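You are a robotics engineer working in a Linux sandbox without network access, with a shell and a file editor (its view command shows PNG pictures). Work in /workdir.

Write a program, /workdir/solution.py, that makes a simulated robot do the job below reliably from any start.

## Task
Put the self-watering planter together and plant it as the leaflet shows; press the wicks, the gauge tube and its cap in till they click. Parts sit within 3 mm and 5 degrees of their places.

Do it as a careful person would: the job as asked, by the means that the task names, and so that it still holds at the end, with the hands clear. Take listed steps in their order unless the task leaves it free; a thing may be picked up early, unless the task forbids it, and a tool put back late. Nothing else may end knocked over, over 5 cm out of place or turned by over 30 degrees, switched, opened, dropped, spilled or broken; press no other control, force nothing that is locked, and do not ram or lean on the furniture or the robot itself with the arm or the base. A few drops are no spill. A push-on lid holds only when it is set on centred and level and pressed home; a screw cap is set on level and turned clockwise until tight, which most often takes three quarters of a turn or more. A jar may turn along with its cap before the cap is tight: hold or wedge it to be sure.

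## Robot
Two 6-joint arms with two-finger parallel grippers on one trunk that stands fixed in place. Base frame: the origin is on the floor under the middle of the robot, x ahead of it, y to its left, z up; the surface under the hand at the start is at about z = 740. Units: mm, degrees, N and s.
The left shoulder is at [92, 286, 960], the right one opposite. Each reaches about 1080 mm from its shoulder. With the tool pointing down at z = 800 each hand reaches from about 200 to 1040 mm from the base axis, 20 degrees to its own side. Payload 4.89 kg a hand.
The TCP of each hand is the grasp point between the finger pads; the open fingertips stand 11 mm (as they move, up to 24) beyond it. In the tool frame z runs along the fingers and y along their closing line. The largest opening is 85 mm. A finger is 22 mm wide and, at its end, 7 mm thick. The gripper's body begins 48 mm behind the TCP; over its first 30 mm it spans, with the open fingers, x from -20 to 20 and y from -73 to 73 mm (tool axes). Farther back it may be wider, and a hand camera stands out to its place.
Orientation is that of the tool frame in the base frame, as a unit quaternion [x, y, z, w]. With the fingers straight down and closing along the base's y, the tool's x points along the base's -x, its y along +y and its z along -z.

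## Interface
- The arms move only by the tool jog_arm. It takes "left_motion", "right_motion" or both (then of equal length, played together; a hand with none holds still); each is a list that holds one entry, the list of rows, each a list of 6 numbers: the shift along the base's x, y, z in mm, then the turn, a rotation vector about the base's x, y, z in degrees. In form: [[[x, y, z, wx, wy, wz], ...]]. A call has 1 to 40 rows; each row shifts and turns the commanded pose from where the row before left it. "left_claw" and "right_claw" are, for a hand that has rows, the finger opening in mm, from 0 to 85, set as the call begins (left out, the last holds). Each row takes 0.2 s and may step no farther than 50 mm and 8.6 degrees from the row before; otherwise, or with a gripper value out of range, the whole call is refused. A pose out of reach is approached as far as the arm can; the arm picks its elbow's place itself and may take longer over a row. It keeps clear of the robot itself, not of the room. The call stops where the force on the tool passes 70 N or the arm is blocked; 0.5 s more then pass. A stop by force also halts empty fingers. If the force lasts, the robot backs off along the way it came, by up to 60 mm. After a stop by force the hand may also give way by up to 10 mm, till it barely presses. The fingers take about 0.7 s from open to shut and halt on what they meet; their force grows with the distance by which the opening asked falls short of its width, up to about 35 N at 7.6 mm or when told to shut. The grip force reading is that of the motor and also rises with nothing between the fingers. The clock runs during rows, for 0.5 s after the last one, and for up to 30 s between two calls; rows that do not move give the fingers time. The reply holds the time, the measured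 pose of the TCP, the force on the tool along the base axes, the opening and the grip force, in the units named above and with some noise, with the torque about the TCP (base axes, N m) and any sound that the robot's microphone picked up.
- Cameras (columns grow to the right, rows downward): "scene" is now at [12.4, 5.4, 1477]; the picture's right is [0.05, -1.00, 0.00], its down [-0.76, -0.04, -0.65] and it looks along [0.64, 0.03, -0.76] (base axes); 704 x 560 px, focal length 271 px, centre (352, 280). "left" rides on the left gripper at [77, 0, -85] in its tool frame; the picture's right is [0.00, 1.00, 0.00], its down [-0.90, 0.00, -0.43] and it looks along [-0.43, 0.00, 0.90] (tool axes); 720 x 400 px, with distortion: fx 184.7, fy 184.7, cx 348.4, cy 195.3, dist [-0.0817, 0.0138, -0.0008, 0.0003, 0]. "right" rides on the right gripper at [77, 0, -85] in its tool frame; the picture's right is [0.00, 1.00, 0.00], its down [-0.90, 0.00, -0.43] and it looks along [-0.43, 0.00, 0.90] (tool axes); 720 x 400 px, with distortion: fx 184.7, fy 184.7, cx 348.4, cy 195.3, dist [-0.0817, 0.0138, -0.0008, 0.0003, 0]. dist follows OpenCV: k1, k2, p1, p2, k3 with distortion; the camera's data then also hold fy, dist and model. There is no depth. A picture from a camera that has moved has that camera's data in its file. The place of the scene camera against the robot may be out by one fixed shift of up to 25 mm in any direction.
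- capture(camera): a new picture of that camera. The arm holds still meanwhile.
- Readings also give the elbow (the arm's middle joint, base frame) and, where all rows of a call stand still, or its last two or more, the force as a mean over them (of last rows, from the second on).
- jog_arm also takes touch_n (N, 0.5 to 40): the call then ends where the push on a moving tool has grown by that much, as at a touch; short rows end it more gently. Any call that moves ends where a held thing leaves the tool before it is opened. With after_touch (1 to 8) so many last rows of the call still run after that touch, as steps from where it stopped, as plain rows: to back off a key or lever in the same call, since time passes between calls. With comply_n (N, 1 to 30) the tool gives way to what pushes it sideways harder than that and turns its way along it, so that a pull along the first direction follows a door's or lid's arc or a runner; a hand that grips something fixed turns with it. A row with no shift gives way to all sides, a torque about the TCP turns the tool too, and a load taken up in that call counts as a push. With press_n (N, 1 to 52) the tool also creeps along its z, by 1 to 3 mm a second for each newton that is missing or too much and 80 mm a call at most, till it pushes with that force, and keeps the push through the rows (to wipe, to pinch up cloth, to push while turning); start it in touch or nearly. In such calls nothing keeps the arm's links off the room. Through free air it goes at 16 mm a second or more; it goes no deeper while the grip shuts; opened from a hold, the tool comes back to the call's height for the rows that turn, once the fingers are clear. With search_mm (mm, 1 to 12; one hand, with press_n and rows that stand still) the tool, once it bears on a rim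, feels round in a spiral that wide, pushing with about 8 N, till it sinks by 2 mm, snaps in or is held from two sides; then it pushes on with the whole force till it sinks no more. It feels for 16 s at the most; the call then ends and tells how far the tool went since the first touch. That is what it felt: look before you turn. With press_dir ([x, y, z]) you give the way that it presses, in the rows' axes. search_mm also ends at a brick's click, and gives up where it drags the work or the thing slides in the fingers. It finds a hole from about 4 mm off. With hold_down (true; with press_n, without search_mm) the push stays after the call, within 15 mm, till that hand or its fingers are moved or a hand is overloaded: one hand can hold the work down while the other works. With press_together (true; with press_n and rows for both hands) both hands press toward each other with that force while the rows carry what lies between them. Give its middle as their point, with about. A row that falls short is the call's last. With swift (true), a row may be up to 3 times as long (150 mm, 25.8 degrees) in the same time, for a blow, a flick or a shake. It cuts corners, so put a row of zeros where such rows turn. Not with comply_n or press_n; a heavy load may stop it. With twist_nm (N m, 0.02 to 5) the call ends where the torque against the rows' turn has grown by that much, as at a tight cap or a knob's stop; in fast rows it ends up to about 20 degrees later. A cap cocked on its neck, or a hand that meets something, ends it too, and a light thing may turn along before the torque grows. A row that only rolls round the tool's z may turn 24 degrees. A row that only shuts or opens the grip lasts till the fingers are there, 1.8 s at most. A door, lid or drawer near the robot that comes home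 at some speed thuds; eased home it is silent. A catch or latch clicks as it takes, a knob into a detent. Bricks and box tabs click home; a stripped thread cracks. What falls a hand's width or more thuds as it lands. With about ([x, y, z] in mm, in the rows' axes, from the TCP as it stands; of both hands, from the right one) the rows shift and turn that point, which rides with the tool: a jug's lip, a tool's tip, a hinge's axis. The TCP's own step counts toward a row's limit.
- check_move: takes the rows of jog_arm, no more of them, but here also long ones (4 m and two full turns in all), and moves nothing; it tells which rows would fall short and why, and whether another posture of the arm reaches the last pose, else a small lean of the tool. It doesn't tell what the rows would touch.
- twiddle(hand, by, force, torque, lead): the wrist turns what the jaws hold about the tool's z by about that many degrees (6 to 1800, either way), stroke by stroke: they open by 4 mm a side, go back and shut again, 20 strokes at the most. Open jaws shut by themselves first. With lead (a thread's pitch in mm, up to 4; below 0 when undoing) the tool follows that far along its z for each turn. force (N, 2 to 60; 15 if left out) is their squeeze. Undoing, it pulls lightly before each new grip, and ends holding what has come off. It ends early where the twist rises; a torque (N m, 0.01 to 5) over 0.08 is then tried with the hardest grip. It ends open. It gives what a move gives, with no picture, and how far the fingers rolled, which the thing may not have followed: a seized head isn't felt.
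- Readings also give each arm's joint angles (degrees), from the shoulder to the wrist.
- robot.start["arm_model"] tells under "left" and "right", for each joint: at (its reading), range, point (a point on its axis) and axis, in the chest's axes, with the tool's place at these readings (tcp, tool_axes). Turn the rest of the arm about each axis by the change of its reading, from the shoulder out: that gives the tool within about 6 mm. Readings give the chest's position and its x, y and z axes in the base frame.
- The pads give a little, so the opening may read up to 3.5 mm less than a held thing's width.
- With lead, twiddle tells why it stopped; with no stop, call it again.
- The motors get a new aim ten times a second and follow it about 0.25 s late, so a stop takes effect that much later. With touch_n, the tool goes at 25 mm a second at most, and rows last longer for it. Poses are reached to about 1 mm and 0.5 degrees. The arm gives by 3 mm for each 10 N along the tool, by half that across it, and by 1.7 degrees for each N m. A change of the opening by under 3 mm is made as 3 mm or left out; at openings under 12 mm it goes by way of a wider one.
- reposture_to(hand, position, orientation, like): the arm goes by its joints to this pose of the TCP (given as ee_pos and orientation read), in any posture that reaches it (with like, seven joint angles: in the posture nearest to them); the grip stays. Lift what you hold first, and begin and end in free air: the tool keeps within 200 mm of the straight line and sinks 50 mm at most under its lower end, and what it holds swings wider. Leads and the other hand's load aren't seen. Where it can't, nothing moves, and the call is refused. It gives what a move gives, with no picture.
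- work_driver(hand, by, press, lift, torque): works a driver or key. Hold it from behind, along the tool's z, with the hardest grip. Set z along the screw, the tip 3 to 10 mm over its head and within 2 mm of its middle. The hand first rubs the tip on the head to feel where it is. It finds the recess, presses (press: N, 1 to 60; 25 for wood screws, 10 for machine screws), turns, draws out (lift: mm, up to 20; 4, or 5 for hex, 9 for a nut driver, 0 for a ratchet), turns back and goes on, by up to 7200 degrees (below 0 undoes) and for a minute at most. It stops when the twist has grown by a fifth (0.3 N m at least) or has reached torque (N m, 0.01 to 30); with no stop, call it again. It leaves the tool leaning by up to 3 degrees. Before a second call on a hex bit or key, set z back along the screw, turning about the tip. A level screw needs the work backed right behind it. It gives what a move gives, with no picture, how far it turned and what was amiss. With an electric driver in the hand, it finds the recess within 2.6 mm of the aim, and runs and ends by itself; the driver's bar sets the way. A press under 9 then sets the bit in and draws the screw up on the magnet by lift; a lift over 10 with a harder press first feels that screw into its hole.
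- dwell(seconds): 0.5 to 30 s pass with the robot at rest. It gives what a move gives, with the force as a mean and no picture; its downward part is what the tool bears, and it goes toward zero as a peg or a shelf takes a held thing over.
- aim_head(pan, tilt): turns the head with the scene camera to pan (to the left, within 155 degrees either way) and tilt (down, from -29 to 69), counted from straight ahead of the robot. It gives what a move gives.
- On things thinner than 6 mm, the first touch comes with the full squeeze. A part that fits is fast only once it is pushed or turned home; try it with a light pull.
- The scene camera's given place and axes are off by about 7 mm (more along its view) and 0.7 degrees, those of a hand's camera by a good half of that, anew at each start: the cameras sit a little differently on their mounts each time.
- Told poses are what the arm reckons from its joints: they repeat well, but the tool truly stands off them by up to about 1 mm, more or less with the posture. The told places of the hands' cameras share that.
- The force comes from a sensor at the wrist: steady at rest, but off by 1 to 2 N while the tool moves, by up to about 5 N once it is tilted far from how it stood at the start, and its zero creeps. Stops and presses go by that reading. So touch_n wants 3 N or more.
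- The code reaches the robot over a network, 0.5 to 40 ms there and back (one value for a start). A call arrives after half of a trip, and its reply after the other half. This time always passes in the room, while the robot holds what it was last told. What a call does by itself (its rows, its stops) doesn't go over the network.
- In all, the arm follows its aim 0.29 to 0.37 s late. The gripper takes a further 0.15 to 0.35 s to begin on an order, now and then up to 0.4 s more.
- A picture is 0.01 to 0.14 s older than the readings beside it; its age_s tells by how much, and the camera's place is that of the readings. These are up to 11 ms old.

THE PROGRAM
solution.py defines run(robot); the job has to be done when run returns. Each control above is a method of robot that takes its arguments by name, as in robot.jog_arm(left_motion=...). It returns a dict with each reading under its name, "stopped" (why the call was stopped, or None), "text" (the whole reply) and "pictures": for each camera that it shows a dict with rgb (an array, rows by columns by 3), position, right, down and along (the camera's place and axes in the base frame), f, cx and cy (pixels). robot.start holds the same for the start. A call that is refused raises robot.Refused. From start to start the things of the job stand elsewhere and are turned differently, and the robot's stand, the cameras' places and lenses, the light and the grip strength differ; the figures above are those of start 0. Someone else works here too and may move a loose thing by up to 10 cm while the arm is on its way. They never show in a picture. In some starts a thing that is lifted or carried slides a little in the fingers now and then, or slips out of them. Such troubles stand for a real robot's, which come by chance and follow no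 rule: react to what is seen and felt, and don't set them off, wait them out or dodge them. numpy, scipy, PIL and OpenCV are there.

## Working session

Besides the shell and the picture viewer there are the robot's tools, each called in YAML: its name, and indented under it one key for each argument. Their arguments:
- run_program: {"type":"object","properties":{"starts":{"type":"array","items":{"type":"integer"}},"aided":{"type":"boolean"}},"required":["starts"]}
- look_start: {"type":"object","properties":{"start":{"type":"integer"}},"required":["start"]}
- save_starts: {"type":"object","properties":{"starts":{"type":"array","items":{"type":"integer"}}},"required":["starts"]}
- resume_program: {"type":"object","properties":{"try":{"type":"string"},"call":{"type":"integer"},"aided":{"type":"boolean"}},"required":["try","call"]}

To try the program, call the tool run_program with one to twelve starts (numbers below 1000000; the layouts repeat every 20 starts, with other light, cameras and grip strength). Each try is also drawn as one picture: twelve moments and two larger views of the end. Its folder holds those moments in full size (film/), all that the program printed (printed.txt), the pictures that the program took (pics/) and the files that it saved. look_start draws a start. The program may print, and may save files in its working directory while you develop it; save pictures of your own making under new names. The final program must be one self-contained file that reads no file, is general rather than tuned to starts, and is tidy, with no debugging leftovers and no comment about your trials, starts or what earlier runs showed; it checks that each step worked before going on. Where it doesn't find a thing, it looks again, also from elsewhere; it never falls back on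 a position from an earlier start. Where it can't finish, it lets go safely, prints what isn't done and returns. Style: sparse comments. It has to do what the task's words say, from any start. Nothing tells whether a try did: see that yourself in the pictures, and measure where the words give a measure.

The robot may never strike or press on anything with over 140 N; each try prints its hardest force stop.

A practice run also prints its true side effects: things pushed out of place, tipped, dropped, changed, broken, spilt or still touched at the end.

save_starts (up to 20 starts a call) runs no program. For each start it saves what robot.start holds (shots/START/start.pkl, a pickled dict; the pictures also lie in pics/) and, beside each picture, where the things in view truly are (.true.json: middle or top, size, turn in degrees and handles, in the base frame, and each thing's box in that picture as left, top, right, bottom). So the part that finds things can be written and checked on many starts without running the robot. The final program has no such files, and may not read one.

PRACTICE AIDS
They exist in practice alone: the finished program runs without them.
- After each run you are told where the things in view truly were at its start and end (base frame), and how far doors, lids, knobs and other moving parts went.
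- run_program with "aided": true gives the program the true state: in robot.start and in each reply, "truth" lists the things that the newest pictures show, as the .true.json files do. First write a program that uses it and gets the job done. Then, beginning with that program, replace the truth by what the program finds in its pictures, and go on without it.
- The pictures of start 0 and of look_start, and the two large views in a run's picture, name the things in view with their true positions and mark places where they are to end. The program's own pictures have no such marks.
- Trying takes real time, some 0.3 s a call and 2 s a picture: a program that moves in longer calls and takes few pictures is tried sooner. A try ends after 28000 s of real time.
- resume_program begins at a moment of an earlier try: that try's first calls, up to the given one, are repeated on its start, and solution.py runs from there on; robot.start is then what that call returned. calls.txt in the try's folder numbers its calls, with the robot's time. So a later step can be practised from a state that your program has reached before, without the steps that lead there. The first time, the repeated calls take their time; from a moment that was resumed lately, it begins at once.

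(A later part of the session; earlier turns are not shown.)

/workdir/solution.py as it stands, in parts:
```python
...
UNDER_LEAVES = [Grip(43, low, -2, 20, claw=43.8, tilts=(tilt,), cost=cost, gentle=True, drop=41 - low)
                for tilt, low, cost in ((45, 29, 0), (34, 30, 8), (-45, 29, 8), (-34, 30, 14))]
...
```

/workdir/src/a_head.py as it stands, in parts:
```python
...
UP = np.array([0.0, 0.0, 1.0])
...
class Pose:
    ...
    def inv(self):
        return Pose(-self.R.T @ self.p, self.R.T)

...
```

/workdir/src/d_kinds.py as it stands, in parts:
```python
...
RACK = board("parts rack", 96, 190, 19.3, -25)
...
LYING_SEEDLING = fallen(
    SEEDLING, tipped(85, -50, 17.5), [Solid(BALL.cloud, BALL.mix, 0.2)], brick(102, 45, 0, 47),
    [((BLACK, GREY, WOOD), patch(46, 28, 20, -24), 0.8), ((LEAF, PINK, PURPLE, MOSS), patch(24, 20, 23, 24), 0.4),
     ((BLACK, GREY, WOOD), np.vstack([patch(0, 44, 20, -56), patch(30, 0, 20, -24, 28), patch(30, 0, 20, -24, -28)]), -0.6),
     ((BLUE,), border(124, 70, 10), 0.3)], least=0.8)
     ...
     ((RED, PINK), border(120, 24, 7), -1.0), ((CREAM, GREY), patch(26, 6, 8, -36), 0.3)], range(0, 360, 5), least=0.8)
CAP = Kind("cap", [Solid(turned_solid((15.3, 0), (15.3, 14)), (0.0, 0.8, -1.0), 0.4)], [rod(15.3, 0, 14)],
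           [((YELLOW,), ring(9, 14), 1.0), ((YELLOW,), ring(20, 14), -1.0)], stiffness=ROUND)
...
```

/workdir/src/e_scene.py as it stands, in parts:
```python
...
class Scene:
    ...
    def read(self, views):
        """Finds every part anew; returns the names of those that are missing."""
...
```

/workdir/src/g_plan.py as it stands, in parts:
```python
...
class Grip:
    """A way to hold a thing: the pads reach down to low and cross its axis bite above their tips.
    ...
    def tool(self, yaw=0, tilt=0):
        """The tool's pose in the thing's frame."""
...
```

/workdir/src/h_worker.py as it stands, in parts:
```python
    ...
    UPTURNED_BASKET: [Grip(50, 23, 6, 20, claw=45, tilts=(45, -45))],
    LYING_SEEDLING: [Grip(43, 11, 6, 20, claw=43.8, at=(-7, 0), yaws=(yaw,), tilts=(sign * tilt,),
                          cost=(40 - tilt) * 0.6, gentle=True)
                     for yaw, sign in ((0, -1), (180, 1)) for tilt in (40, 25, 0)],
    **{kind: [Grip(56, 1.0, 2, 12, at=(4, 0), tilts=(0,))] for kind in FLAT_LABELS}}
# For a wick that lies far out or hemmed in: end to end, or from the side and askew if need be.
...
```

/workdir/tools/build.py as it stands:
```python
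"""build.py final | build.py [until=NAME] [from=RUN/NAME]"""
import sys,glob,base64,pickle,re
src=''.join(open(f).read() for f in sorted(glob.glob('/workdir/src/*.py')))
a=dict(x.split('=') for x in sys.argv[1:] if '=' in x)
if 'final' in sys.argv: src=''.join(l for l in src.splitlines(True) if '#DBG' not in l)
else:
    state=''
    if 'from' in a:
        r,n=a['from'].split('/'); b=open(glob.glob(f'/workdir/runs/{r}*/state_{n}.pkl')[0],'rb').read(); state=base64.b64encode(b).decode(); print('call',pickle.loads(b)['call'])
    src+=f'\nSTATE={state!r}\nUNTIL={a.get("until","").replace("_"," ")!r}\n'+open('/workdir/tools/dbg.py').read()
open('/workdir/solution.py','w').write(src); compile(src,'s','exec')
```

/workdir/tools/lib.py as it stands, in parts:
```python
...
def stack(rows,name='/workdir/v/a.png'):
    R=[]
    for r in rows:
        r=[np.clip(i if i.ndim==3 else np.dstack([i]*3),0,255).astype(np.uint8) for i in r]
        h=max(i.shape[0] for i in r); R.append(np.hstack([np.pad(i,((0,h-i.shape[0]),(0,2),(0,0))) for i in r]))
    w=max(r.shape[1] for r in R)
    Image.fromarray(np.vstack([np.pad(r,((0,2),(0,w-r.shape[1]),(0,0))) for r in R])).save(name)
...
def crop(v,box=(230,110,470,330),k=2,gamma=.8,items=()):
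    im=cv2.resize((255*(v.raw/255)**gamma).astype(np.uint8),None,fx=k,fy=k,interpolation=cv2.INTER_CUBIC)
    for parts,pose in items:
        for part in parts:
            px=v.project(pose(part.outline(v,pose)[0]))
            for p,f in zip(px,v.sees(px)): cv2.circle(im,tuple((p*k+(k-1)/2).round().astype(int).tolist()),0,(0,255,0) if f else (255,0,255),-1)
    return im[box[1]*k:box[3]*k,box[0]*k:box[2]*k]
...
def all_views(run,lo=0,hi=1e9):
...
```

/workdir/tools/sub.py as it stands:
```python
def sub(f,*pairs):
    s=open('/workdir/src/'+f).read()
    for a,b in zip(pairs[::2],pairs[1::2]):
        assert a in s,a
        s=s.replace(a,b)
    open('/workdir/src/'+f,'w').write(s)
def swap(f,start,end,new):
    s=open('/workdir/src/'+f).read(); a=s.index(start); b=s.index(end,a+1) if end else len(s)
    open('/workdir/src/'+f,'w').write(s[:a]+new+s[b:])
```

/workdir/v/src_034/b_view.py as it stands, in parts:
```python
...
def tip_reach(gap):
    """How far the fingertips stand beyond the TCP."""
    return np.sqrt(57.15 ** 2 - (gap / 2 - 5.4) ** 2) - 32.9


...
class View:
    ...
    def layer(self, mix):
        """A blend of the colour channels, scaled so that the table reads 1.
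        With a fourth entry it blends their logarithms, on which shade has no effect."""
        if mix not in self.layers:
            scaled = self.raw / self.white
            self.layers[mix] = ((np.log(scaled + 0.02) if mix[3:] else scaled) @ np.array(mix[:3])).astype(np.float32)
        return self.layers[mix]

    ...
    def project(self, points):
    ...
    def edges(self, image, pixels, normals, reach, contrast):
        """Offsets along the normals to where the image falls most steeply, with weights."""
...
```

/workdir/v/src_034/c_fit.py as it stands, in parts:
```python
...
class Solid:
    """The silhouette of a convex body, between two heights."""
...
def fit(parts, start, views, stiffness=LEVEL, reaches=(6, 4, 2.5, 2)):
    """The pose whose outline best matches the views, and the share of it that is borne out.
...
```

```bash
cd /workdir; export OMP_NUM_THREADS=1; cat > /tmp/t3.py <<'E'
exec(open('/workdir/tools/lib.py').read())
tip=tip_reach(43)
def show(T): print(T([[x,0,z] for z in(tip,tip-38) for x in(-11,11)])[:,[0,2]].round(1).tolist())
for g in UNDER_LEAVES[:2]: show(g.tool(0,g.tilts[0]))
for low,bite,at in((20,0,-9),(19,0,-12),(18,0,-14),(17,0,-14)):
  for t in(40,25,0):
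    g=Grip(43,low,bite,20,at=(at,0)); print(low,at,t,end=' '); show(LYING_SEEDLING.rest.inv()*g.tool(0,-t))
E
python tools/build.py; python /tmp/t3.py
```

```text
[[2.1, 44.6], [-13.4, 29.0], [-24.7, 71.4], [-40.3, 55.9]]
[[3.3, 42.3], [-14.9, 30.0], [-17.9, 73.8], [-36.2, 61.5]]
20 -9 40 [[2.2, 54.0], [-13.3, 38.5], [-24.7, 80.9], [-40.2, 65.3]]
20 -9 25 [[2.3, 54.8], [-8.7, 35.7], [-30.6, 73.8], [-41.6, 54.7]]
20 -9 0 [[2.0, 52.0], [0.1, 30.1], [-35.8, 55.3], [-37.7, 33.4]]
19 -12 40 [[3.0, 51.0], [-12.6, 35.4], [-23.9, 77.8], [-39.5, 62.3]]
19 -12 25 [[3.0, 51.7], [-8.0, 32.6], [-29.9, 70.7], [-40.9, 51.6]]
19 -12 0 [[2.8, 48.9], [0.9, 27.0], [-35.1, 52.3], [-37.0, 30.3]]
18 -14 40 [[3.8, 48.9], [-11.8, 33.3], [-23.1, 75.7], [-38.7, 60.2]]
18 -14 25 [[3.8, 49.6], [-7.2, 30.5], [-29.1, 68.6], [-40.1, 49.5]]
18 -14 0 [[3.6, 46.9], [1.7, 24.9], [-34.3, 50.2], [-36.2, 28.3]]
17 -14 40 [[4.8, 48.8], [-10.8, 33.2], [-22.1, 75.7], [-37.7, 60.1]]
17 -14 25 [[4.8, 49.5], [-6.2, 30.5], [-28.1, 68.5], [-39.1, 49.5]]
17 -14 0 [[4.6, 46.8], [2.7, 24.9], [-33.3, 50.1], [-35.2, 28.2]]
```

```bash
cd /workdir; export OMP_NUM_THREADS=1; cat > /tmp/e.py <<'E'
exec(open('/workdir/tools/sub.py').read())
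swap('h_worker.py','    LYING_SEEDLING: [Grip','    **{kind: [Grip(56','''    LYING_SEEDLING: [Grip(43, 19.5, 0, 20, claw=43.8, at=(-18, 0), yaws=(yaw,), tilts=(40 * sign, 25 * sign), gentle=True)
                     for yaw, sign in ((0, -1), (180, 1))],
''')
E
python /tmp/e.py; python tools/build.py from=035_start16/cap until=basket_1; ls runs | tail -12
```

```text
call 295
034_start11
034_start7
035_start10
035_start11
035_start14
035_start15
035_start16
035_start17
036_start11
037_start11
038_start10
039_start10
```

resume_program:
  try: "035_start16"
  call: 295
  aided: true

```text
start 16: the program ran to its end; ended at 710 s after 62 calls; force stops 0; side effects: none; picture: runs/040_start16/film.png
truly, at the start (base frame, mm): stoneware trough middle [695.0, 20.0, 777.0], turned -90.0 degrees; planter deck middle [819.0, 40.0, 752.0], turned 90.0 degrees; gauge float middle [816.0, 356.0, 799.0], turned -175.0 degrees; mesh basket middle [716.0, 350.0, 762.0], turned -123.0 degrees; green shamrock seedling middle [578.0, -44.0, 790.0], turned 166.0 degrees; green plant label middle [856.0, -370.0, 769.0], turned -90.0 degrees; mesh basket middle [519.0, 181.0, 762.0], turned 24.0 degrees; pink cyclamen seedling middle [590.0, -163.0, 792.0], turned -120.0 degrees; pink plant label middle [900.0, -371.0, 769.0], turned -90.0 degrees; mesh basket middle [545.0, 40.0, 762.0], turned -88.0 degrees; purple shamrock seedling middle [483.0, -297.0, 790.0], turned 81.0 degrees; purple plant label middle [901.0, -291.0, 769.0], turned -90.0 degrees; mesh basket middle [516.0, 393.0, 762.0], turned -106.0 degrees; white cyclamen seedling middle [632.0, -260.0, 792.0], turned -114.0 degrees; white plant label middle [857.0, -290.0, 769.0],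 turned -90.0 degrees; clay wick middle [859.0, 435.0, 764.0], turned -175.0 degrees
truly, at the end (base frame, mm): stoneware trough middle [695.0, 20.0, 777.0], turned -90.0 degrees; planter deck middle [695.0, 20.0, 818.0], turned -90.0 degrees; gauge float middle [706.0, -131.0, 802.0], turned 161.0 degrees; mesh basket middle [716.0, 350.0, 762.0], turned -123.0 degrees; green shamrock seedling middle [578.0, -44.0, 790.0], turned 166.0 degrees; green plant label middle [856.0, -370.0, 769.0], turned -90.0 degrees; mesh basket middle [519.0, 181.0, 762.0], turned 24.0 degrees; pink cyclamen seedling middle [590.0, -163.0, 792.0], turned -120.0 degrees; pink plant label middle [900.0, -371.0, 769.0], turned -90.0 degrees; mesh basket middle [545.0, 40.0, 762.0], turned -88.0 degrees; purple shamrock seedling middle [483.0, -297.0, 790.0], turned 81.0 degrees; purple plant label middle [901.0, -291.0, 769.0], turned -90.0 degrees; mesh basket middle [707.0, 157.0, 805.0], turned -136.0 degrees; white cyclamen seedling middle [632.0, -260.0, 792.0], turned -114.0 degrees; white plant label middle [857.0, -290.0, 769.0], turned -90.0 degrees; clay wick middle [707.0, 158.0, 767.0], turned -26.0 degrees
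```

```bash
cd /workdir; grep -v '^[0-9]* ~' runs/040_start16/log.txt | cut -c1-150 | head -40; grep candidate runs/040_start16/log.txt; python tools/build.py from=035_start11/white_seedling
```

```text
295 == cap
295 take cap [820.8 295.7 759.3] left score 8.08 yaw [0.0 -0.0 0.0] 0.00
297   see parts rack q 0.85 by [0.2 0.2 0.0] 0.01
297   see cap q 0.48 by [-0.2 -0.1 -0.0] 0.00
299   see parts rack q 0.73 by [-0.0 0.8 0.0] 0.10
299   see cap q 0.00 by [0.0 -0.0 0.0] 0.00
305 found again cap 0 parts rack [830.7 355.3 759.3] [820.9 296.5 759.3] -0.11
305 take cap [830.7 355.3 759.3] left score 8.08 yaw [0.0 -0.0 0.0] 0.00
307   see parts rack q 0.72 by [-0.4 -0.8 0.0] -0.10
307   see cap q 0.42 by [0.1 0.6 0.0] 0.00
309   see parts rack q 0.55 by [0.1 -0.4 0.0] -0.01
309   see cap q 0.25 by [0.2 0.6 0.0] 0.00
311   gap 29.60 force [-0.3 -0.1 1.0]
313 bring cap score 8.09 [-0.2 -0.0 0.0] -30.12
315   held cap q 0.44 [0.7 -0.1 0.1] [0.0 0.5 0.0] gap 29.60
315   see trough q 0.88 by [0.2 -0.1 -0.0] 0.04
317   held cap q 0.45 [0.5 0.0 -0.1] [0.0 0.5 0.0] gap 29.60
317   see trough q 0.81 by [0.0 0.4 -0.0] -0.01
319   over [0.8 -0.3 17.2] [-0.2 0.0 0.1] [-0.6 -0.4 1.0]
320    ! stopped in row 20 (left hand): the force on the tool changed by as much as was asked; the commanded pose now lies on the row's line, as far a
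320   lower [0.3 -0.2 1.6] 0.08 [-0.4 -0.9 1.8]
329    ! None heard: snap
329   press True -2.10 [-2.7 1.4 23.6]
334 == basket 1
334 take basket [515.5 392.7 740.0] left score 13.95 yaw [0.0 -0.0 0.0] 15.00
336   see basket q 0.98 by [-0.1 0.1 0.0] -0.00
338   see basket q 0.94 by [0.1 -0.0 0.0] 0.00
340   gap 58.90 force [-0.5 -0.5 1.3]
342 bring basket score 13.95 [0.0 0.0 -0.0] -15.07
344   held basket q 1.00 [-0.0 0.3 -0.0] [-0.0 -0.5 0.0] gap 58.90
344   see trough q 0.89 by [0.0 -0.5 0.0] 0.01
346   held basket q 0.73 [-0.1 0.0 0.0] [0.0 0.0 -0.0] gap 58.90
346   see trough q 0.82 by [0.2 -0.2 0.0] 0.01
348   over [0.1 -0.6 36.9] [-0.2 -0.1 -0.0] [-0.2 -0.3 0.4]
349    ! stopped in row 40 (left hand): the force on the tool changed by as much as was asked; the commanded pose now lies on the row's line, as far a
349   lower [-0.1 -0.9 0.3] -0.02 [-0.5 -0.5 0.5]
353 == end
305 ~ candidate -0.22 0 [830.7 355.3 759.3] -0.00 parts rack
call 725
```

```bash
cd /workdir; cat tools/lib.py; cat src/c_fit.py
```

```text
import glob,pickle,json,sys,time
from PIL import Image
import os
for f in sorted(glob.glob('/workdir/src/*.py')): exec(compile(open(f).read(),f,'exec'))
if os.path.exists('/workdir/v/a.png'): os.remove('/workdir/v/a.png')
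np.set_printoptions(suppress=True,linewidth=170,precision=2)
def survey(s):
    d=f'/workdir/runs/{"007" if s<10 else "008"}_start{s}'
    log=pickle.load(open(d+'/log.pkl','rb')); fs=[f for f in sorted(glob.glob(d+'/pics/*.png')) if '/000_' not in f]
    out=[]
    for (k,p,pos,q,j),f in zip(log,fs):
        p['rgb']=np.array(Image.open(f).convert('RGB')); out.append((k,p,Pose(pos,Rot.from_quat(q).as_matrix())))
    return out
def truth(s):
    T={}
    for c in ['scene','left','right']:
        for t in json.load(open(f'/workdir/shots/{s}/pics/000_{c}.true.json'))['things']: T[(t['name'],tuple(t['centre']))]=t
    return list(T.values())
def stack(rows,name='/workdir/v/a.png'):
    R=[]
    for r in rows:
        r=[np.clip(i if i.ndim==3 else np.dstack([i]*3),0,255).astype(np.uint8) for i in r]
        h=max(i.shape[0] for i in r); R.append(np.hstack([np.pad(i,((0,h-i.shape[0]),(0,2),(0,0))) for i in r]))
    w=max(r.shape[1] for r in R)
    Image.fromarray(np.vstack([np.pad(r,((0,2),(0,w-r.shape[1]),(0,0))) for r in R])).save(name)
def tool_of(p,T,mode=0):
    u,_,vt=np.linalg.svd(np.array([p['right'],p['down'],p['along']]).T); R=u@vt@LENS.R.T
    return Pose(T.p,R) if mode==0 else Pose(p['position']-R@LENS.p,R) if mode==1 else T
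def mount(x): return LENS*Pose(x[:3],spin(x[3:]))
def white_of(P):
    a=np.vstack([p['rgb'][:220:4,::4].reshape(-1,3) for p in P]).astype(float); return np.median(a[(a[:,2]>1.25*a[:,0])&(a[:,2]>60)],0)
def obs(part,pose,view,reach):
    points,along=part.outline(view,pose); world=pose(points); px=view.project(world)
    keep=view.sees(px)&(np.linalg.norm(view.plain(world),axis=1)<2.0)
    if keep.sum()<1: return None
    points,along,world,px=points[keep],along[keep],world[keep],px[keep]
    slope=np.stack([view.project(world+0.1*a)-px for a in np.eye(3)],2)*10
    t=unit(np.einsum('nij,nj->ni',slope,along@pose.R.T)); n=np.c_[-t[:,1],t[:,0]]
    o,w=view.edges(view.layer(part.mix),px,n,reach,part.contrast)
    return dict(o=o,w=w,g=np.einsum('nij,ni->nj',slope,n),world=world,pts=points,along=along,n=n,px=px)
def draw(v,items,k=3,pad=25,gamma=.8,size=None):
    im=cv2.resize((255*(v.raw/255)**gamma).astype(np.uint8),None,fx=k,fy=k,interpolation=cv2.INTER_CUBIC); A=[]
    for parts,pose in items:
        for part in parts:
            px=v.project(pose(part.outline(v,pose)[0])); A.append(px)
            for p in px: cv2.circle(im,tuple((p*k+(k-1)/2).round().astype(int).tolist()),0,(255,0,0),-1)
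    A=np.vstack(A); lo=A.min(0)-pad; hi=A.max(0)+pad
    if size: c=(lo+hi)/2; lo=c-np.array(size)/2; hi=c+np.array(size)/2
    lo=(np.maximum(lo,0)*k).astype(int); hi=(np.maximum(hi,1)*k).astype(int)
    return im[lo[1]:hi[1],lo[0]:hi[0]]
def tpose(s,name):
    t=[t for t in truth(s) if name in t['name']]
    return [flat(*q['centre'][:2],q['yaw']) for q in t]
def views(s):
    X=pickle.load(open('/workdir/v/gripX.pkl','rb')); S=survey(s); W={h:table_colour([p for k,p,T in S if k==h]) for h in ('left','right')}; V=[]
    for k,p,T in S:
        v=View(p,T*mount(X[2*s+(k=='right')]),85,W[k]); v.hide_gripper(T); V.append(v)
    return V
def dims(G,items,reach=3,far=400):
    """G: name->parts; items: (pose,views). Prints outward x,y, dx,dy,dz per group."""
    names=list(G); H=np.eye(5*len(G))*.3; b=np.zeros(5*len(G)); cnt=np.zeros(len(G))
    for pose,V in items:
        for v in V:
            for i,n in enumerate(names):
                for part in G[n]:
                    o=obs(part,pose,v,reach)
                    if o is None: continue
                    gl=o['g']@pose.R; out=np.cross(o['along'],UP); J=np.c_[gl[:,:2]*out[:,:2],gl]
                    w=o['w']*(np.linalg.norm(o['world']-v.lens.p,axis=1)<far)/(1+(o['o']/1.5)**2); s=slice(5*i,5*i+5)
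                    H[s,s]+=(J.T*w)@J; b[s]+=(J.T*w)@o['o']; cnt[i]+=w.sum()
    for n,d,c in zip(names,np.linalg.solve(H,b).reshape(-1,5),cnt): print(n,d,round(c))
def profile(part,items,bins,reach=3,far=300):
    A=[]
    for pose,V in items:
        for v in V:
            o=obs(part,pose,v,reach)
            if o is None: continue
            k=(np.linalg.norm(o['world']-v.lens.p,axis=1)<far)&(o['w']>.5)
            A.append(np.c_[o['pts'][:,2],o['o']/np.linalg.norm(o['g'],axis=1),(unit(o['g'])@pose.R)[:,2]][k])
    A=np.vstack(A)
    for lo,hi in zip(bins,bins[1:]):
        m=(A[:,0]>=lo)&(A[:,0]<hi); s=f'z {lo}..{hi}:'
        for a,b in ((-1,-.6),(-.6,-.25),(-.25,.25),(.25,.6),(.6,1)):
            k=m&(A[:,2]>=a)&(A[:,2]<b); s+=f' {np.median(A[k,1]):6.2f}({k.sum():4d})' if k.sum()>3 else ' '*13
        print(s)
def close(ns,run='004_start9'):
    X=pickle.load(open('/workdir/v/gripX.pkl','rb')); S=survey(9); V=[]
    for n in ns:
        f=glob.glob(f'/workdir/runs/{run}/pics/{n:03d}_*.png')[0]; h='left' if 'left' in f else 'right'
        p=json.load(open(f[:-4]+'.json')); p['rgb']=np.array(Image.open(f).convert('RGB'))
        T=tool_of(p,None,1); T=Pose(T.p-T.R@([-.3,.45,1.7] if h=='left' else [-.2,.8,-.4]),T.R)
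        v=View(p,T*mount(X[18+(h=='right')]),85,table_colour([q for k,q,_ in S if k==h])); v.hide_gripper(T); V.append(v)
    return V
def scene(s):
    S=Scene(); S.low,S.high,T=pickle.load(open(f'/workdir/v/scene{s}.pkl','rb'))
    for k,p,R,c in T: S.add(eval(k),Pose(p,R),c)
    return S
def note(*a): pass
class FakeRobot:
    start=pickle.load(open('/workdir/shots/0/start.pkl','rb'))
def job(s):
    J=Job(FakeRobot); S=scene(s); J.scene.things=S.things; J.scene.low,J.scene.high=S.low,S.high
    for h in J.hands: h.pose=h.home
    return J
def rview(run,n):
    d=sorted(glob.glob(f'/workdir/runs/{run}*'))[-1]; A=pickle.load(open(d+'/views.pkl','rb')); i=[v['n'] for v in A].index(n); r=A[i]
    f=sorted(glob.glob(d+'/pics/*.png'),key=lambda f:int(os.path.basename(f).split('_')[0]))[i-len(A)]; p=json.load(open(f[:-4]+'.json')); p['rgb']=np.array(Image.open(f).convert('RGB'))
    T=Pose(*r['pose']); v=View(p,T*Pose(*r['mount']),max(r['gap']-.4,0),r['white']); v.hide_gripper(T); v.tool=T
    v.held=r['hold'] and T*Pose(*r['hold'][1:]); v.things=[Thing(eval(k),Pose(p,R),c) for k,p,R,c,o in r['things']]
    return v
def crop(v,box=(230,110,470,330),k=2,gamma=.8,items=()):
    im=cv2.resize((255*(v.raw/255)**gamma).astype(np.uint8),None,fx=k,fy=k,interpolation=cv2.INTER_CUBIC)
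    for parts,pose in items:
        for part in parts:
            px=v.project(pose(part.outline(v,pose)[0]))
            for p,f in zip(px,v.sees(px)): cv2.circle(im,tuple((p*k+(k-1)/2).round().astype(int).tolist()),0,(0,255,0) if f else (255,0,255),-1)
    return im[box[1]*k:box[3]*k,box[0]*k:box[2]*k]
def load_state(run,name):
    st=pickle.load(open(glob.glob(f'/workdir/runs/{run}*/state_{name}.pkl')[0],'rb')); J=Job(FakeRobot); S=J.scene; S.low,S.high=st['low'],st['high']
    for k,p,R,c,o in st['things']: S.add(eval(k),Pose(p,R),c)
    for t,q in zip(S.things,st['things']): t.on=None if q[4] is None else S.things[q[4]]
    for h,(mp,mR,w,p,R,c) in zip(J.hands,st['hands']): h.mount,h.white,h.pose,h.claw=Pose(mp,mR),w,Pose(p,R),c
    return J
def all_views(run,lo=0,hi=1e9):
    d=sorted(glob.glob(f'/workdir/runs/{run}*'))[-1]; A=pickle.load(open(d+'/views.pkl','rb'))
    F=[f for f in sorted(glob.glob(d+'/pics/*.png'),key=lambda f:int(os.path.basename(f).split('_')[0])) if 'scene' not in f]; pairs=[]
    for r in A[::-1]:
        while F and np.linalg.norm(json.load(open(F[-1][:-4]+'.json'))['position']-Pose(*r['pose'])(LENS.p))>12: F.pop()
        if F: pairs.append((r,F.pop()))
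    for r,f in pairs[::-1]:
        if not r['things'] or not lo<=r['n']<=hi: continue
        p=json.load(open(f[:-4]+'.json')); p['rgb']=np.array(Image.open(f).convert('RGB'))
        T=Pose(*r['pose']); v=View(p,T*Pose(*r['mount']),max(r['gap']-.4,0),r['white']); v.hide_gripper(T); v.tool=T; v.n=r['n']; v.truth=r.get('truth')
        if isinstance(v.truth,dict): v.truth=v.truth['things']
        v.held=r['hold'] and T*Pose(*r['hold'][1:]); v.name=r['hold'] and r['hold'][0]; v.things=[Thing(eval(k),Pose(p,R),c) for k,p,R,c,o in r['things']]
        for t,q in zip(v.things,r['things']): t.on=None if q[4] is None else v.things[q[4]]
        yield v
def rview(run,n): return next(all_views(run,n,n))
JUNK=Kind('junk',[],[rod(45,0,50)])
def best(V,p,after,w=70,k=2,items=(),rank=0):
    p=np.array(p,float); C=[v for v in V if v.n>after and (p-v.lens.p)@v.lens.z>30 and np.linalg.norm(v.plain(p))<1.5 and v.sees(v.project(p[None]))[0]]
    v=sorted(C,key=lambda v:np.linalg.norm(v.lens.p-p)*(1+.5*np.linalg.norm(v.plain(p))**2))[rank]; c=v.project(p).astype(int)
    return crop(v,(max(c[0]-w,0),max(c[1]-w,0),c[0]+w,c[1]+w),k,items=items)


# ---------------------------------------------------------------- matching outlines

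def ring(radius, z=0.0, x=0.0, y=0.0, count=32):
    return np.array([heading(a) * radius + [x, y, z] for a in np.arange(count) * 360 / count])


def oblong(length, width, z=0.0, x=0.0, y=0.0):
    return np.array([[-1, -1, 0], [1, -1, 0], [1, 1, 0], [-1, 1, 0]]) * [length / 2, width / 2, 0] + [x, y, z]


def turned_solid(*profile, x=0.0, y=0.0):
    return np.vstack([ring(radius, z, x, y) for radius, z in profile])


def trace(starts, ends, spacing):
    """Points spread along straight pieces, and their directions."""
    counts = np.maximum(np.linalg.norm(ends - starts, axis=1) / spacing, 1).astype(int)
    piece = np.repeat(np.arange(len(counts)), counts)
    share = np.concatenate([(np.arange(n) + 0.5) / n for n in counts])
    span = (ends - starts)[piece]
    return starts[piece] + span * share[:, None], unit(span)


class Lines:
    """Edges of a thing; seen along each, the mix is higher on the left."""

    def __init__(self, starts, ends, mix, contrast, spacing=4.0):
        self.points, self.along = trace(np.array(starts, float), np.array(ends, float), spacing)
        self.mix, self.contrast = mix, contrast

    def outline(self, view, pose):
        return self.points, self.along


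class Face(Lines):
    """The border of a level face. Where its side wall faces the camera, the wall's foot stands in;
    only=True keeps just those stretches, only=False just the others."""

    def __init__(self, corners, mix, contrast, depth=0.0, only=None, spacing=4.0):
        super().__init__(corners, np.roll(corners, -1, 0), mix, contrast, spacing)
        self.depth, self.only = depth, only

    def outline(self, view, pose):
        eye = pose.inv()(view.lens.p)
        facing = np.sum(np.cross(self.along, UP) * (eye - self.points), 1) > 0
        points = self.points - np.outer(facing * self.depth, UP)
        keep = slice(None) if self.only is None else facing == self.only
        return points[keep], self.along[keep]


class Solid:
    """The silhouette of a convex body, between two heights."""

    def __init__(self, cloud, mix, contrast, span=(-1e3, 1e3), spacing=2.0):
        self.cloud, self.mix, self.contrast, self.span, self.spacing = cloud, mix, contrast, span, spacing

    def outline(self, view, pose):
        flat_view = view.plain(pose(self.cloud)).astype(np.float32)
        hull = self.cloud[cv2.convexHull(flat_view, clockwise=True, returnPoints=False)[:, 0]]
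        points, along = trace(hull, np.roll(hull, -1, 0), self.spacing)
        keep = (points[:, 2] >= self.span[0]) & (points[:, 2] <= self.span[1])
        return points[keep], along[keep]


class Placed:
    """Edges given in another frame, which stands at place."""

    def __init__(self, part, place):
        self.part, self.place, self.mix, self.contrast = part, place, part.mix, part.contrast

    def outline(self, view, pose):
        points, along = self.part.outline(view, pose * self.place)
        return self.place(points), along @ self.place.R.T


def measure(parts, pose, view, reach):
    """Offsets of a thing's edges in a picture, their weights, and how a move changes them."""
    rows = [np.zeros((0, 8))]
    for part in parts:
        points, along = part.outline(view, pose)
        world = pose(points)
        pixels = view.project(world)
        keep = view.sees(pixels) & (np.linalg.norm(view.plain(world), axis=1) < 2.0)
        if keep.any():
            world, pixels = world[keep], pixels[keep]
            slope = np.stack([view.project(world + 0.1 * axis) - pixels for axis in np.eye(3)], 2) * 10
            tangent = unit(np.einsum("nij,nj->ni", slope, along[keep] @ pose.R.T))
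            normal = np.c_[-tangent[:, 1], tangent[:, 0]]
            offset, weight = view.edges(view.layer(part.mix), pixels, normal, reach, part.contrast)
            gain = np.einsum("nij,ni->nj", slope, normal)
            rows.append(np.c_[offset, weight, gain, np.radians(np.cross(world - pose.p, gain))])
    return np.vstack(rows)


LEVEL = (1e-3, 1e-3, 1e6, 1e8, 1e8, 1e-2)
ROUND = (1e-3, 1e-3, 1e6, 1e8, 1e8, 1e8)


def fit(parts, start, views, stiffness=LEVEL, reaches=(6, 4, 2.5, 2)):
    """The pose whose outline best matches the views, and the share of it that is borne out.
    stiffness ties the shifts and turns, in the thing's own axes, to the start."""
    pose = start
    for reach in reaches:
        rows = np.vstack([measure(parts, pose, view, reach) for view in views])
        if len(rows) < 8:
            return start, 0.0
        jacobian = np.c_[rows[:, 2:5] @ pose.R, rows[:, 5:] @ pose.R]
        back = np.r_[(start.p - pose.p) @ pose.R, turn_between(pose, start) @ pose.R]
        step = solve_step(jacobian, rows[:, 0], rows[:, 1], 0.35 * reach, stiffness, back)
        pose = pose * Pose(step[:3], spin(step[3:]))
    return pose, float(np.mean(rows[:, 1] * (abs(rows[:, 0] - jacobian @ step) < 1.2)))


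LIGHT, DARK = (0.33, 0.34, 0.33), (-0.33, -0.34, -0.33)
WARM, GREEN = (1.0, 0.0, -1.0), (0.0, 0.3, -1.0)
ORANGE = (1.0, -0.3, -0.7, "log")

# Silhouette of one half of the open gripper, as straight pieces in the tool frame.
HALF = np.array([
    [13.23, -69.21, -68.73, 13.04, -72.48, -44.41], [-10.67, -61.16, -42.51, -10.77, -58.71, -61.83],
    [18.27, -29.17, -67.39, 18.19, -38.4, -56.56], [17.71, -30.75, -47.6, 18.13, -21.52, -58.41],
    [-9.86, -42.28, 6.13, -9.52, -42.08, -23.34], [6.73, -42.25, 10.02, -6.32, -42.2, 9.87],
    [8.04, -55.27, -22.54, 7.99, -55.24, -1.89], [11.28, -14.08, -48.98, 11.27, -8.85, -48.98],
    [7.91, -65.32, -33.52, 7.94, -60.95, -31.89], [13.54, -70.59, -36.95, 12.69, -68.44, -34.89],
    [9.62, -21.03, -53.35, 9.07, -18.18, -51.19], [10.02, -46.58, 8.81, 10.32, -42.95, 8.69],
    [14.62, -53.83, -34.81, 14.29, -52.96, -31.87]]).reshape(-1, 2, 3)
SILHOUETTE = np.vstack([HALF, HALF[:, ::-1] * [1, -1, 1]])


def find_mount(pictures):
    """Where a hand camera sits on its tool, from pictures of the open gripper."""
    blend = np.percentile([p["rgb"] for p in pictures], 70, axis=0)
    view = View(dict(pictures[0], rgb=blend), Pose(), 85)
    view.free[394:] = 0
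    outline = [Lines(SILHOUETTE[:, 0], SILHOUETTE[:, 1], LIGHT, 20, 1.0)]
    outline[0].points = LENS.inv()(outline[0].points)
    outline[0].along = outline[0].along @ LENS.R
    tries = []
    for first in (12, 20, 30):
        rough, _ = fit(outline, Pose(), [view], (0.5, 0.5, 0.2, 500, 500, 500), (first, first, 12, 8, 5))
        tries.append(fit(outline, rough, [view], (0.002, 0.002, 0.002, 0.3, 0.3, 0.3), (4, 3, 2, 2)))
    error, quality = max(tries, key=lambda t: t[1])
    return LENS * error.inv(), quality


def table_colour(pictures):
    pixels = np.vstack([p["rgb"][:220:4, ::4].reshape(-1, 3) for p in pictures]).astype(np.float32)
    blueness = np.log((pixels[:, 2] + 1) / (pixels[:, 0] + 1))
    lit = pixels[:, 2] > 0.7 * np.median(pixels[:, 2])
    return np.median(pixels[lit & (blueness > np.percentile(blueness[lit], 70) - 0.15)], 0)
```

```bash
cd /workdir; export OMP_NUM_THREADS=1; cat > /tmp/t4.py <<'E'
exec(open('/workdir/tools/lib.py').read())
rows=[]
for run in ['040_start16','035_start10','035_start14']:
    row=[]
    for v in all_views(run):
        cap=[t for t in v.things if t.kind is CAP][0]
        if v.name or cap.on is None or cap.on.kind is not RACK or not 45<v.gap<45.9 and not 44<v.gap<46: continue
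        if np.linalg.norm(v.tool.p[:2]-cap.pose.p[:2])>6: continue
        c=v.project(cap.pose.p+UP*7).astype(int)
        pose,q=fit(CAP.edges,cap.pose,[v],(3,3,1e6,1e8,1e8,1e8))
        print(run,v.n,q)
        row.append(crop(v,(c[0]-40,c[1]-40,c[0]+40,c[1]+40),3,items=[(CAP.edges,pose)]))
        l=v.layer(CAP.edges[0].mix)[c[1]-40:c[1]+40,c[0]-40:c[0]+40]; row.append(cv2.resize(l*150+50,None,fx=3,fy=3))
    rows.append(row[-4:])
stack([r for r in rows if r])
E
python /tmp/t4.py; sed -n '/def layer/,/def sample/p;/def edges/,/return/p' src/b_view.py
```

```text
040_start16 297 0.43257183808347455
040_start16 299 0.00016584018739313646
040_start16 307 0.4260355111049569
040_start16 309 0.25558205305234244
035_start10 257 0.44704335992750915
035_start10 259 0.3033312601239785
035_start14 344 0.46375959787679755
035_start14 346 0.28190605536751123
    def layer(self, mix):
        """A blend of the colour channels, scaled so that the table reads 1.
        With a fourth entry it blends their logarithms, on which shade has no effect."""
        if mix not in self.layers:
            scaled = self.raw / self.white
            self.layers[mix] = ((np.log(scaled + 0.02) if mix[3:] else scaled) @ np.array(mix[:3])).astype(np.float32)
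        return self.layers[mix]

    def plain(self, points):
        """Undistorted picture coordinates, in focal lengths."""
        q = (np.asarray(points, float) - self.lens.p) @ self.lens.R
        return q[..., :2] / np.maximum(q[..., 2:], 1.0)

    def project(self, points):
        n = np.clip(self.plain(points), -4, 4)
        x, y = n[..., 0], n[..., 1]
        k1, k2, p1, p2, k3 = self.dist
        r = x * x + y * y
        g = 1 + r * (k1 + r * (k2 + r * k3))
        d = np.stack([x * g + 2 * p1 * x * y + p2 * (r + 2 * x * x),
                      y * g + p1 * (r + 2 * y * y) + 2 * p2 * x * y], -1)
        return d * self.focal + self.centre

    def rays(self, pixels):
        pixels = np.asarray(pixels, float)
        n = ((pixels - self.centre) / self.focal).reshape(-1, 1, 2)
        n = cv2.undistortPointsIter(n, np.eye(3), self.dist, None, None, (3, 30, 1e-6))
        n = n.reshape(pixels.shape)
        return np.concatenate([n, np.ones_like(n[..., :1])], -1) @ self.lens.R.T

    def on_level(self, pixels, z):
        rays = self.rays(pixels)
        return self.lens.p + rays * (z - self.lens.p[2]) / np.minimum(rays[..., 2:], -1e-3)

    def paint(self, mask, cloud, value=1):
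        hull = cv2.convexHull(np.clip(self.project(cloud), -2000, 2000).round().astype(np.int32))
        cv2.fillConvexPoly(mask, hull, value)

    def hide(self, *clouds):
        mask = np.zeros_like(self.free)
        for cloud in clouds:
            self.paint(mask, cloud)
        self.free &= 1 - cv2.dilate(mask, np.ones((5, 5), np.uint8))

    def hide_gripper(self, tool):
        self.hide(*map(tool, gripper_parts(self.gap)))
        self.free[323:] = 0

    def sample(self, image, pixels, nearest=False):
    def edges(self, image, pixels, normals, reach, contrast):
        """Offsets along the normals to where the image falls most steeply, with weights."""
        steps = np.arange(-reach - 1.5, reach + 1.51, 0.5)
        profile = self.sample(image, pixels[:, None] + steps[:, None] * normals[:, None])
        profile = cv2.GaussianBlur(profile, (3, 5), 0, borderType=cv2.BORDER_REPLICATE)
        fall = profile[:, :-4] - profile[:, 4:]
        steps = steps[2:-2]
        best = np.argmax((fall * np.exp(-0.5 * (steps / (reach + 0.5)) ** 2))[:, 1:-1], 1) + 1
        a, b, c = (fall[np.arange(len(best)), best + k] for k in (-1, 0, 1))
        offset = steps[best] + 0.25 * np.clip((a - c) / np.minimum(a - 2 * b + c, -1e-6), -2, 2)
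        weight = np.clip(b / contrast, 0, 1) ** 2 * (b >= np.maximum(a, c) - 0.02 * contrast)
        return offset, weight
```

View /workdir/v/a.png

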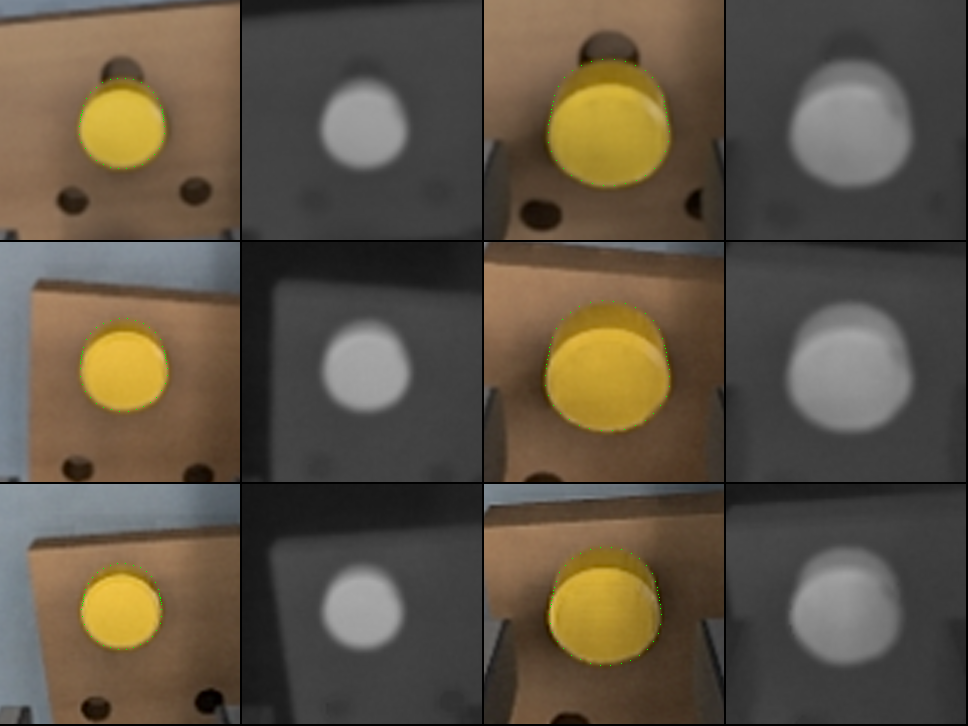

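```bash
cd /workdir; export OMP_NUM_THREADS=1; cat > /tmp/t4.py <<'E'
exec(open('/workdir/tools/lib.py').read())
C=CAP.edges[0].cloud
for run in ['040_start16','035_start10','035_start14','035_start11','035_start15','035_start17']:
    for v in all_views(run,200,480):
        cap=[t for t in v.things if t.kind is CAP][0]
        if v.name=='cap': P=v.held; st=(1,3,1,30,.3,1e8)
        elif v.name or cap.on is None or cap.on.kind is not RACK or np.linalg.norm(v.tool.p[:2]-cap.pose.p[:2])>6: continue
        else: P=cap.pose; st=(3,3,1e6,1e8,1e8,1e8)
        s=''
        for mix,c in (((0,.8,-1),.4),((0,.8,-1),.2),((0,1,-1,'log'),.3),((0,1,-1,'log'),.2)):
            pose,q=fit([Solid(C,mix,c)],P,[v],st); s+=f' | {q:.2f} {(P.inv()*pose).p.round(1)}'
        print(run[-2:],v.n,v.name,s)
E
python /tmp/t4.py
```

```text
16 297 None  | 0.43 [-0.1 -0.  -0. ] | 0.74 [-0.2 -0.  -0. ] | 0.70 [ 1.  -0.2  0. ] | 0.63 [1.  0.1 0. ]
16 299 None  | 0.00 [ 0. -0.  0.] | 0.00 [ 0. -0.  0.] | 0.00 [ 0. -0.  0.] | 0.00 [ 0. -0.  0.]
16 307 None  | 0.43 [-0.   0.2 -0. ] | 0.80 [ 0.1  0.1 -0. ] | 0.59 [ 0.8 -0.3  0. ] | 0.63 [ 0.9 -0.3  0. ]
16 309 None  | 0.26 [0.3 0.4 0. ] | 0.82 [0.5 0.5 0. ] | 0.35 [0.4 1.4 0. ] | 0.43 [ 0.8 -0.6  0. ]
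16 315 cap  | 0.44 [ 0.7 -0.1  0.1] | 0.83 [ 0.8 -0.2 -0.3] | 0.43 [-0.2 -0.1 -0.2] | 0.19 [ 0.2  0.1 -0. ]
16 317 cap  | 0.45 [ 0.5  0.  -0.1] | 0.90 [ 0.7  0.1 -0.3] | 0.38 [-0.2  0.  -0.3] | 0.43 [-0.3 -0.1 -0.3]
10 257 None  | 0.45 [-0.1  0.3 -0. ] | 0.72 [-0.1  0.3 -0. ] | 0.46 [ 0.6 -0.2  0. ] | 0.41 [ 0.6 -0.3  0. ]
10 259 None  | 0.30 [ 0.1  0.1 -0. ] | 0.83 [ 0.4 -0.  -0. ] | 0.74 [0.6 1.1 0. ] | 0.72 [0.5 1.1 0. ]
10 265 cap  | 0.56 [0.8 0.1 0.3] | 0.71 [ 0.4 -0.1 -0.3] | 0.33 [-0.1 -0.1 -0.3] | 0.33 [-0.2  0.1 -0.2]
10 267 cap  | 0.46 [ 0.3 -0.1 -0.1] | 0.95 [ 0.7  0.  -0.4] | 0.60 [-0.4  0.3 -0.2] | 0.60 [-0.4  0.3 -0.2]
14 344 None  | 0.46 [-0.2  0.  -0. ] | 0.54 [-0.1  0.  -0. ] | 0.70 [0.8 0.2 0. ] | 0.72 [0.9 0.1 0. ]
14 346 None  | 0.28 [-0.1 -0.1 -0. ] | 0.72 [-0.2 -0.1 -0. ] | 0.74 [0.2 0.9 0. ] | 0.74 [0.2 0.9 0. ]
14 352 cap  | 0.56 [-0.   0.2 -0.3] | 0.95 [-0.   0.3 -0.5] | 0.60 [-0.1 -0.3 -0.5] | 0.60 [-0.1 -0.3 -0.5]
14 354 cap  | 0.29 [-0.2  0.1 -0.3] | 0.92 [-0.   0.3 -0.6] | 1.00 [-0.9  0.5 -0.7] | 0.81 [-0.9  0.4 -0.7]
11 396 None  | 0.41 [ 0.  0. -0.] | 0.65 [-0.   0.1 -0. ] | 0.67 [ 1.  -0.1  0. ] | 0.59 [0.7 0.  0. ]
11 398 None  | 0.33 [-0.1 -0.  -0. ] | 0.91 [ 0.1 -0.1 -0. ] | 0.57 [0.7 0.3 0. ] | 0.57 [0.8 0.3 0. ]
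11 404 cap  | 0.38 [ 0.1 -0.  -0.1] | 0.86 [ 0.2 -0.1 -0.6] | 0.40 [-0.7 -0.  -0.7] | 0.40 [-0.7 -0.  -0.7]
11 406 cap  | 0.41 [-0.1  0.  -0.4] | 0.93 [ 0.   0.1 -0.6] | 0.47 [0.4 0.1 0.2] | 0.42 [ 0.3 -0.1  0. ]
15 329 None  | 0.56 [-0.2  0.2 -0. ] | 0.74 [ 0.1  0.1 -0. ] | 0.70 [ 0.5 -0.5  0. ] | 0.70 [ 0.5 -0.5  0. ]
15 331 None  | 0.32 [ 0.1 -0.1  0. ] | 0.93 [ 0.2 -0.1 -0. ] | 0.85 [0.3 1.1 0. ] | 0.89 [0.3 1.1 0. ]
15 337 cap  | 0.41 [ 0.  -0.2 -0.1] | 0.79 [ 0.1 -0.2 -0.3] | 0.29 [ 0.1  0.1 -0.1] | 0.33 [ 0.1  0.2 -0.2]
15 339 cap  | 0.33 [ 0.  -0.  -0.2] | 0.81 [ 0.1 -0.1 -0.5] | 0.57 [-0.7 -0.1 -0.5] | 0.57 [-0.7 -0.1 -0.5]
17 255 None  | 0.48 [ 0.1  0.2 -0. ] | 0.67 [ 0.1  0.2 -0. ] | 0.54 [ 0.7 -0.3  0. ] | 0.57 [ 0.7 -0.   0. ]
17 257 None  | 0.37 [-0.   0.1 -0. ] | 0.95 [ 0.2 -0.  -0. ] | 0.65 [0.7 0.3 0. ] | 0.65 [0.7 0.3 0. ]
17 263 cap  | 0.54 [ 0.4 -0.1 -0. ] | 0.87 [ 0.3 -0.1 -0.6] | 0.45 [ 0.7 -0.1  0.4] | 0.35 [ 0.7 -0.   0.4]
17 265 cap  | 0.51 [ 0.   0.  -0.4] | 0.79 [ 0.4 -0.1 -0.2] | 0.45 [ 0.7 -0.   0.4] | 0.35 [-0.3  0.2 -0.5]
```

```bash
cd /workdir; sed -i 's/(0.0, 0.8, -1.0), 0.4)\]/(0.0, 0.8, -1.0), 0.2)]/' src/d_kinds.py; python tools/build.py from=035_start11/white_seedling until=green_label
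```

```text
call 725
```

resume_program:
  try: "035_start11"
  call: 725
  aided: true

```text
start 11: the program ran to its end; ended at 1337 s after 72 calls; force stops 0; side effects: none; picture: runs/041_start11/film.png
truly, at the start (base frame, mm): stoneware trough middle [595.0, 20.0, 777.0], turned -90.0 degrees; planter deck middle [737.0, 20.0, 752.0], turned -90.0 degrees; gauge float middle [727.0, 355.0, 799.0], turned 178.0 degrees; mesh basket middle [483.0, 143.0, 762.0], turned -157.0 degrees; green shamrock seedling middle [458.0, -301.0, 790.0], turned -170.0 degrees; green plant label middle [749.0, -365.0, 769.0], turned -90.0 degrees; mesh basket middle [477.0, 303.0, 762.0], turned -74.0 degrees; pink cyclamen seedling middle [579.0, -255.0, 792.0], turned -52.0 degrees; pink plant label middle [793.0, -366.0, 769.0], turned -90.0 degrees; mesh basket middle [903.0, 315.0, 762.0], turned -107.0 degrees; purple shamrock seedling middle [607.0, -347.0, 790.0], turned -86.0 degrees; purple plant label middle [793.0, -286.0, 769.0], turned -90.0 degrees; mesh basket middle [576.0, 374.0, 762.0], turned 178.0 degrees; white cyclamen seedling middle [472.0, -213.0, 792.0], turned 85.0 degrees; white plant label middle [749.0, -285.0, 769.0], turned -90.0 degrees; clay wick middle [779.0, 428.0, 764.0], turned 178.0 degrees
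truly, at the end (base frame, mm): stoneware trough middle [595.0, 20.0, 777.0], turned -90.0 degrees; planter deck middle [595.0, 20.0, 818.0], turned -90.0 degrees; gauge float middle [607.0, -130.0, 802.0], turned 144.0 degrees; mesh basket middle [608.0, 9.0, 805.0], turned 173.0 degrees; green shamrock seedling middle [608.0, 157.0, 837.0], turned -170.0 degrees; green plant label middle [555.0, 157.0, 839.0], turned -90.0 degrees; mesh basket middle [608.0, -64.0, 805.0], turned -118.0 degrees; pink cyclamen seedling middle [609.0, 82.0, 839.0], turned -40.0 degrees; pink plant label middle [793.0, -366.0, 769.0], turned -90.0 degrees; mesh basket middle [608.0, 157.0, 805.0], turned -122.0 degrees; purple shamrock seedling middle [608.0, 10.0, 837.0], turned -41.0 degrees; purple plant label middle [793.0, -286.0, 769.0], turned -90.0 degrees; mesh basket middle [608.0, 83.0, 805.0], turned 119.0 degrees; white cyclamen seedling middle [608.0, -62.0, 839.0], turned 115.0 degrees; white plant label middle [749.0, -285.0, 769.0], turned -90.0 degrees; clay wick middle [608.0, 158.0, 767.0], turned 13.0 degrees
```

```bash
cd /workdir; grep -v '^[0-9]* ~' runs/041_start11/log.txt | cut -c1-130 | head -30; python tools/build.py from=035_start17/white_seedling until=green_label
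```

```text
725 == white seedling
725 take white seedling [471.4 -214.2 740.0] right score -0.04 yaw [-22.5 -39.0 0.0] -30.00
727   see white seedling q 0.86 by [0.3 -0.1 0.0] 0.00
729   see white seedling q 0.76 by [0.1 -0.2 0.0] 0.00
756   cradle 42.05 42.50 0.66
758 bring white seedling score 10.68 [0.3 -45.3 0.0] 0.24
761   held white seedling q 0.88 [0.3 0.0 0.9] [-0.0 0.4 0.0] gap 42.50
761   see trough q 0.38 by [0.1 -0.4 0.0] -0.04
764   held white seedling q 0.83 [0.4 0.0 0.7] [-0.0 0.5 -0.0] gap 42.50
764   see trough q 0.39 by [-0.2 0.0 0.0] -0.05
766   over [-0.3 -0.4 32.4] [-0.4 -0.0 0.0] [1.2 0.2 -3.5]
771   lower [0.4 0.3 -0.5] 0.16 [1.1 0.4 -2.3]
776 == green label
776 take green label [749.4 -366.0 747.0] right score 10.46 yaw [0.0 0.0 -0.0] 89.67
778   see label rack q 0.67 by [0.1 -0.0 -0.0] -0.09
780   see label rack q 0.56 by [-0.2 0.1 0.0] -0.03
782   gap 4.10 force [-0.4 -0.1 0.9]
784 bring green label score 10.75 [-0.0 0.3 0.0] 90.12
786   held green label q 0.43 [-0.2 -0.0 -0.0] [0.0 -0.2 -0.0] gap 4.10
786   see trough q 0.80 by [0.4 0.5 0.0] 0.00
788   held green label q 0.12 [-0.0 -0.1 0.0] [0.0 -0.0 -0.0] gap 4.10
788   see trough q 0.65 by [0.1 0.1 0.0] -0.04
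790   over [-0.5 0.0 15.1] [-0.1 0.2 0.2] [-0.3 0.1 0.3]
791   lower [-0.2 0.1 -1.6] 0.24 [-0.4 0.0 0.6]
795 == end
call 534
```

resume_program:
  try: "035_start17"
  call: 534
  aided: true

```text
start 17: the program ran to its end; ended at 1148 s after 106 calls; force stops 0; side effects: none; picture: runs/042_start17/film.png
truly, at the start (base frame, mm): stoneware trough middle [602.0, 22.0, 777.0], turned -87.0 degrees; planter deck middle [737.0, 20.0, 752.0], turned -90.0 degrees; gauge float middle [715.0, 355.0, 799.0], turned 177.0 degrees; mesh basket middle [432.0, 65.0, 762.0], turned -22.0 degrees; green shamrock seedling middle [352.0, -237.0, 790.0], turned 116.0 degrees; green plant label middle [816.0, -346.0, 769.0], turned -58.0 degrees; mesh basket middle [409.0, 308.0, 762.0], turned -155.0 degrees; pink cyclamen seedling middle [466.0, -232.0, 792.0], turned 125.0 degrees; pink plant label middle [853.0, -323.0, 769.0], turned -58.0 degrees; mesh basket middle [630.0, 324.0, 762.0], turned 163.0 degrees; purple shamrock seedling middle [432.0, -72.0, 790.0], turned -60.0 degrees; purple plant label middle [811.0, -255.0, 769.0], turned -58.0 degrees; mesh basket middle [537.0, 281.0, 762.0], turned 12.0 degrees; white cyclamen seedling middle [602.0, -231.0, 792.0], turned 0.0 degrees; white plant label middle [774.0, -278.0, 769.0], turned -58.0 degrees; clay wick middle [769.0, 428.0, 764.0], turned 177.0 degrees
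truly, at the end (base frame, mm): stoneware trough middle [602.0, 22.0, 777.0], turned -87.0 degrees; planter deck middle [602.0, 22.0, 818.0], turned -87.0 degrees; gauge float middle [622.0, -128.0, 802.0], turned 139.0 degrees; mesh basket middle [614.0, 13.0, 805.0], turned -22.0 degrees; green shamrock seedling middle [607.0, 160.0, 837.0], turned -153.0 degrees; green plant label middle [555.0, 158.0, 839.0], turned -87.0 degrees; mesh basket middle [611.0, 86.0, 805.0], turned -111.0 degrees; pink cyclamen seedling middle [611.0, 87.0, 839.0], turned -175.0 degrees; pink plant label middle [853.0, -323.0, 769.0], turned -58.0 degrees; mesh basket middle [607.0, 160.0, 805.0], turned 148.0 degrees; purple shamrock seedling middle [616.0, 13.0, 837.0], turned -45.0 degrees; purple plant label middle [811.0, -255.0, 769.0], turned -58.0 degrees; mesh basket middle [619.0, -62.0, 805.0], turned -123.0 degrees; white cyclamen seedling middle [618.0, -64.0, 839.0], turned -46.0 degrees; white plant label middle [774.0, -278.0, 769.0], turned -58.0 degrees; clay wick middle [618.0, -62.0, 767.0], turned 14.0 degrees
```

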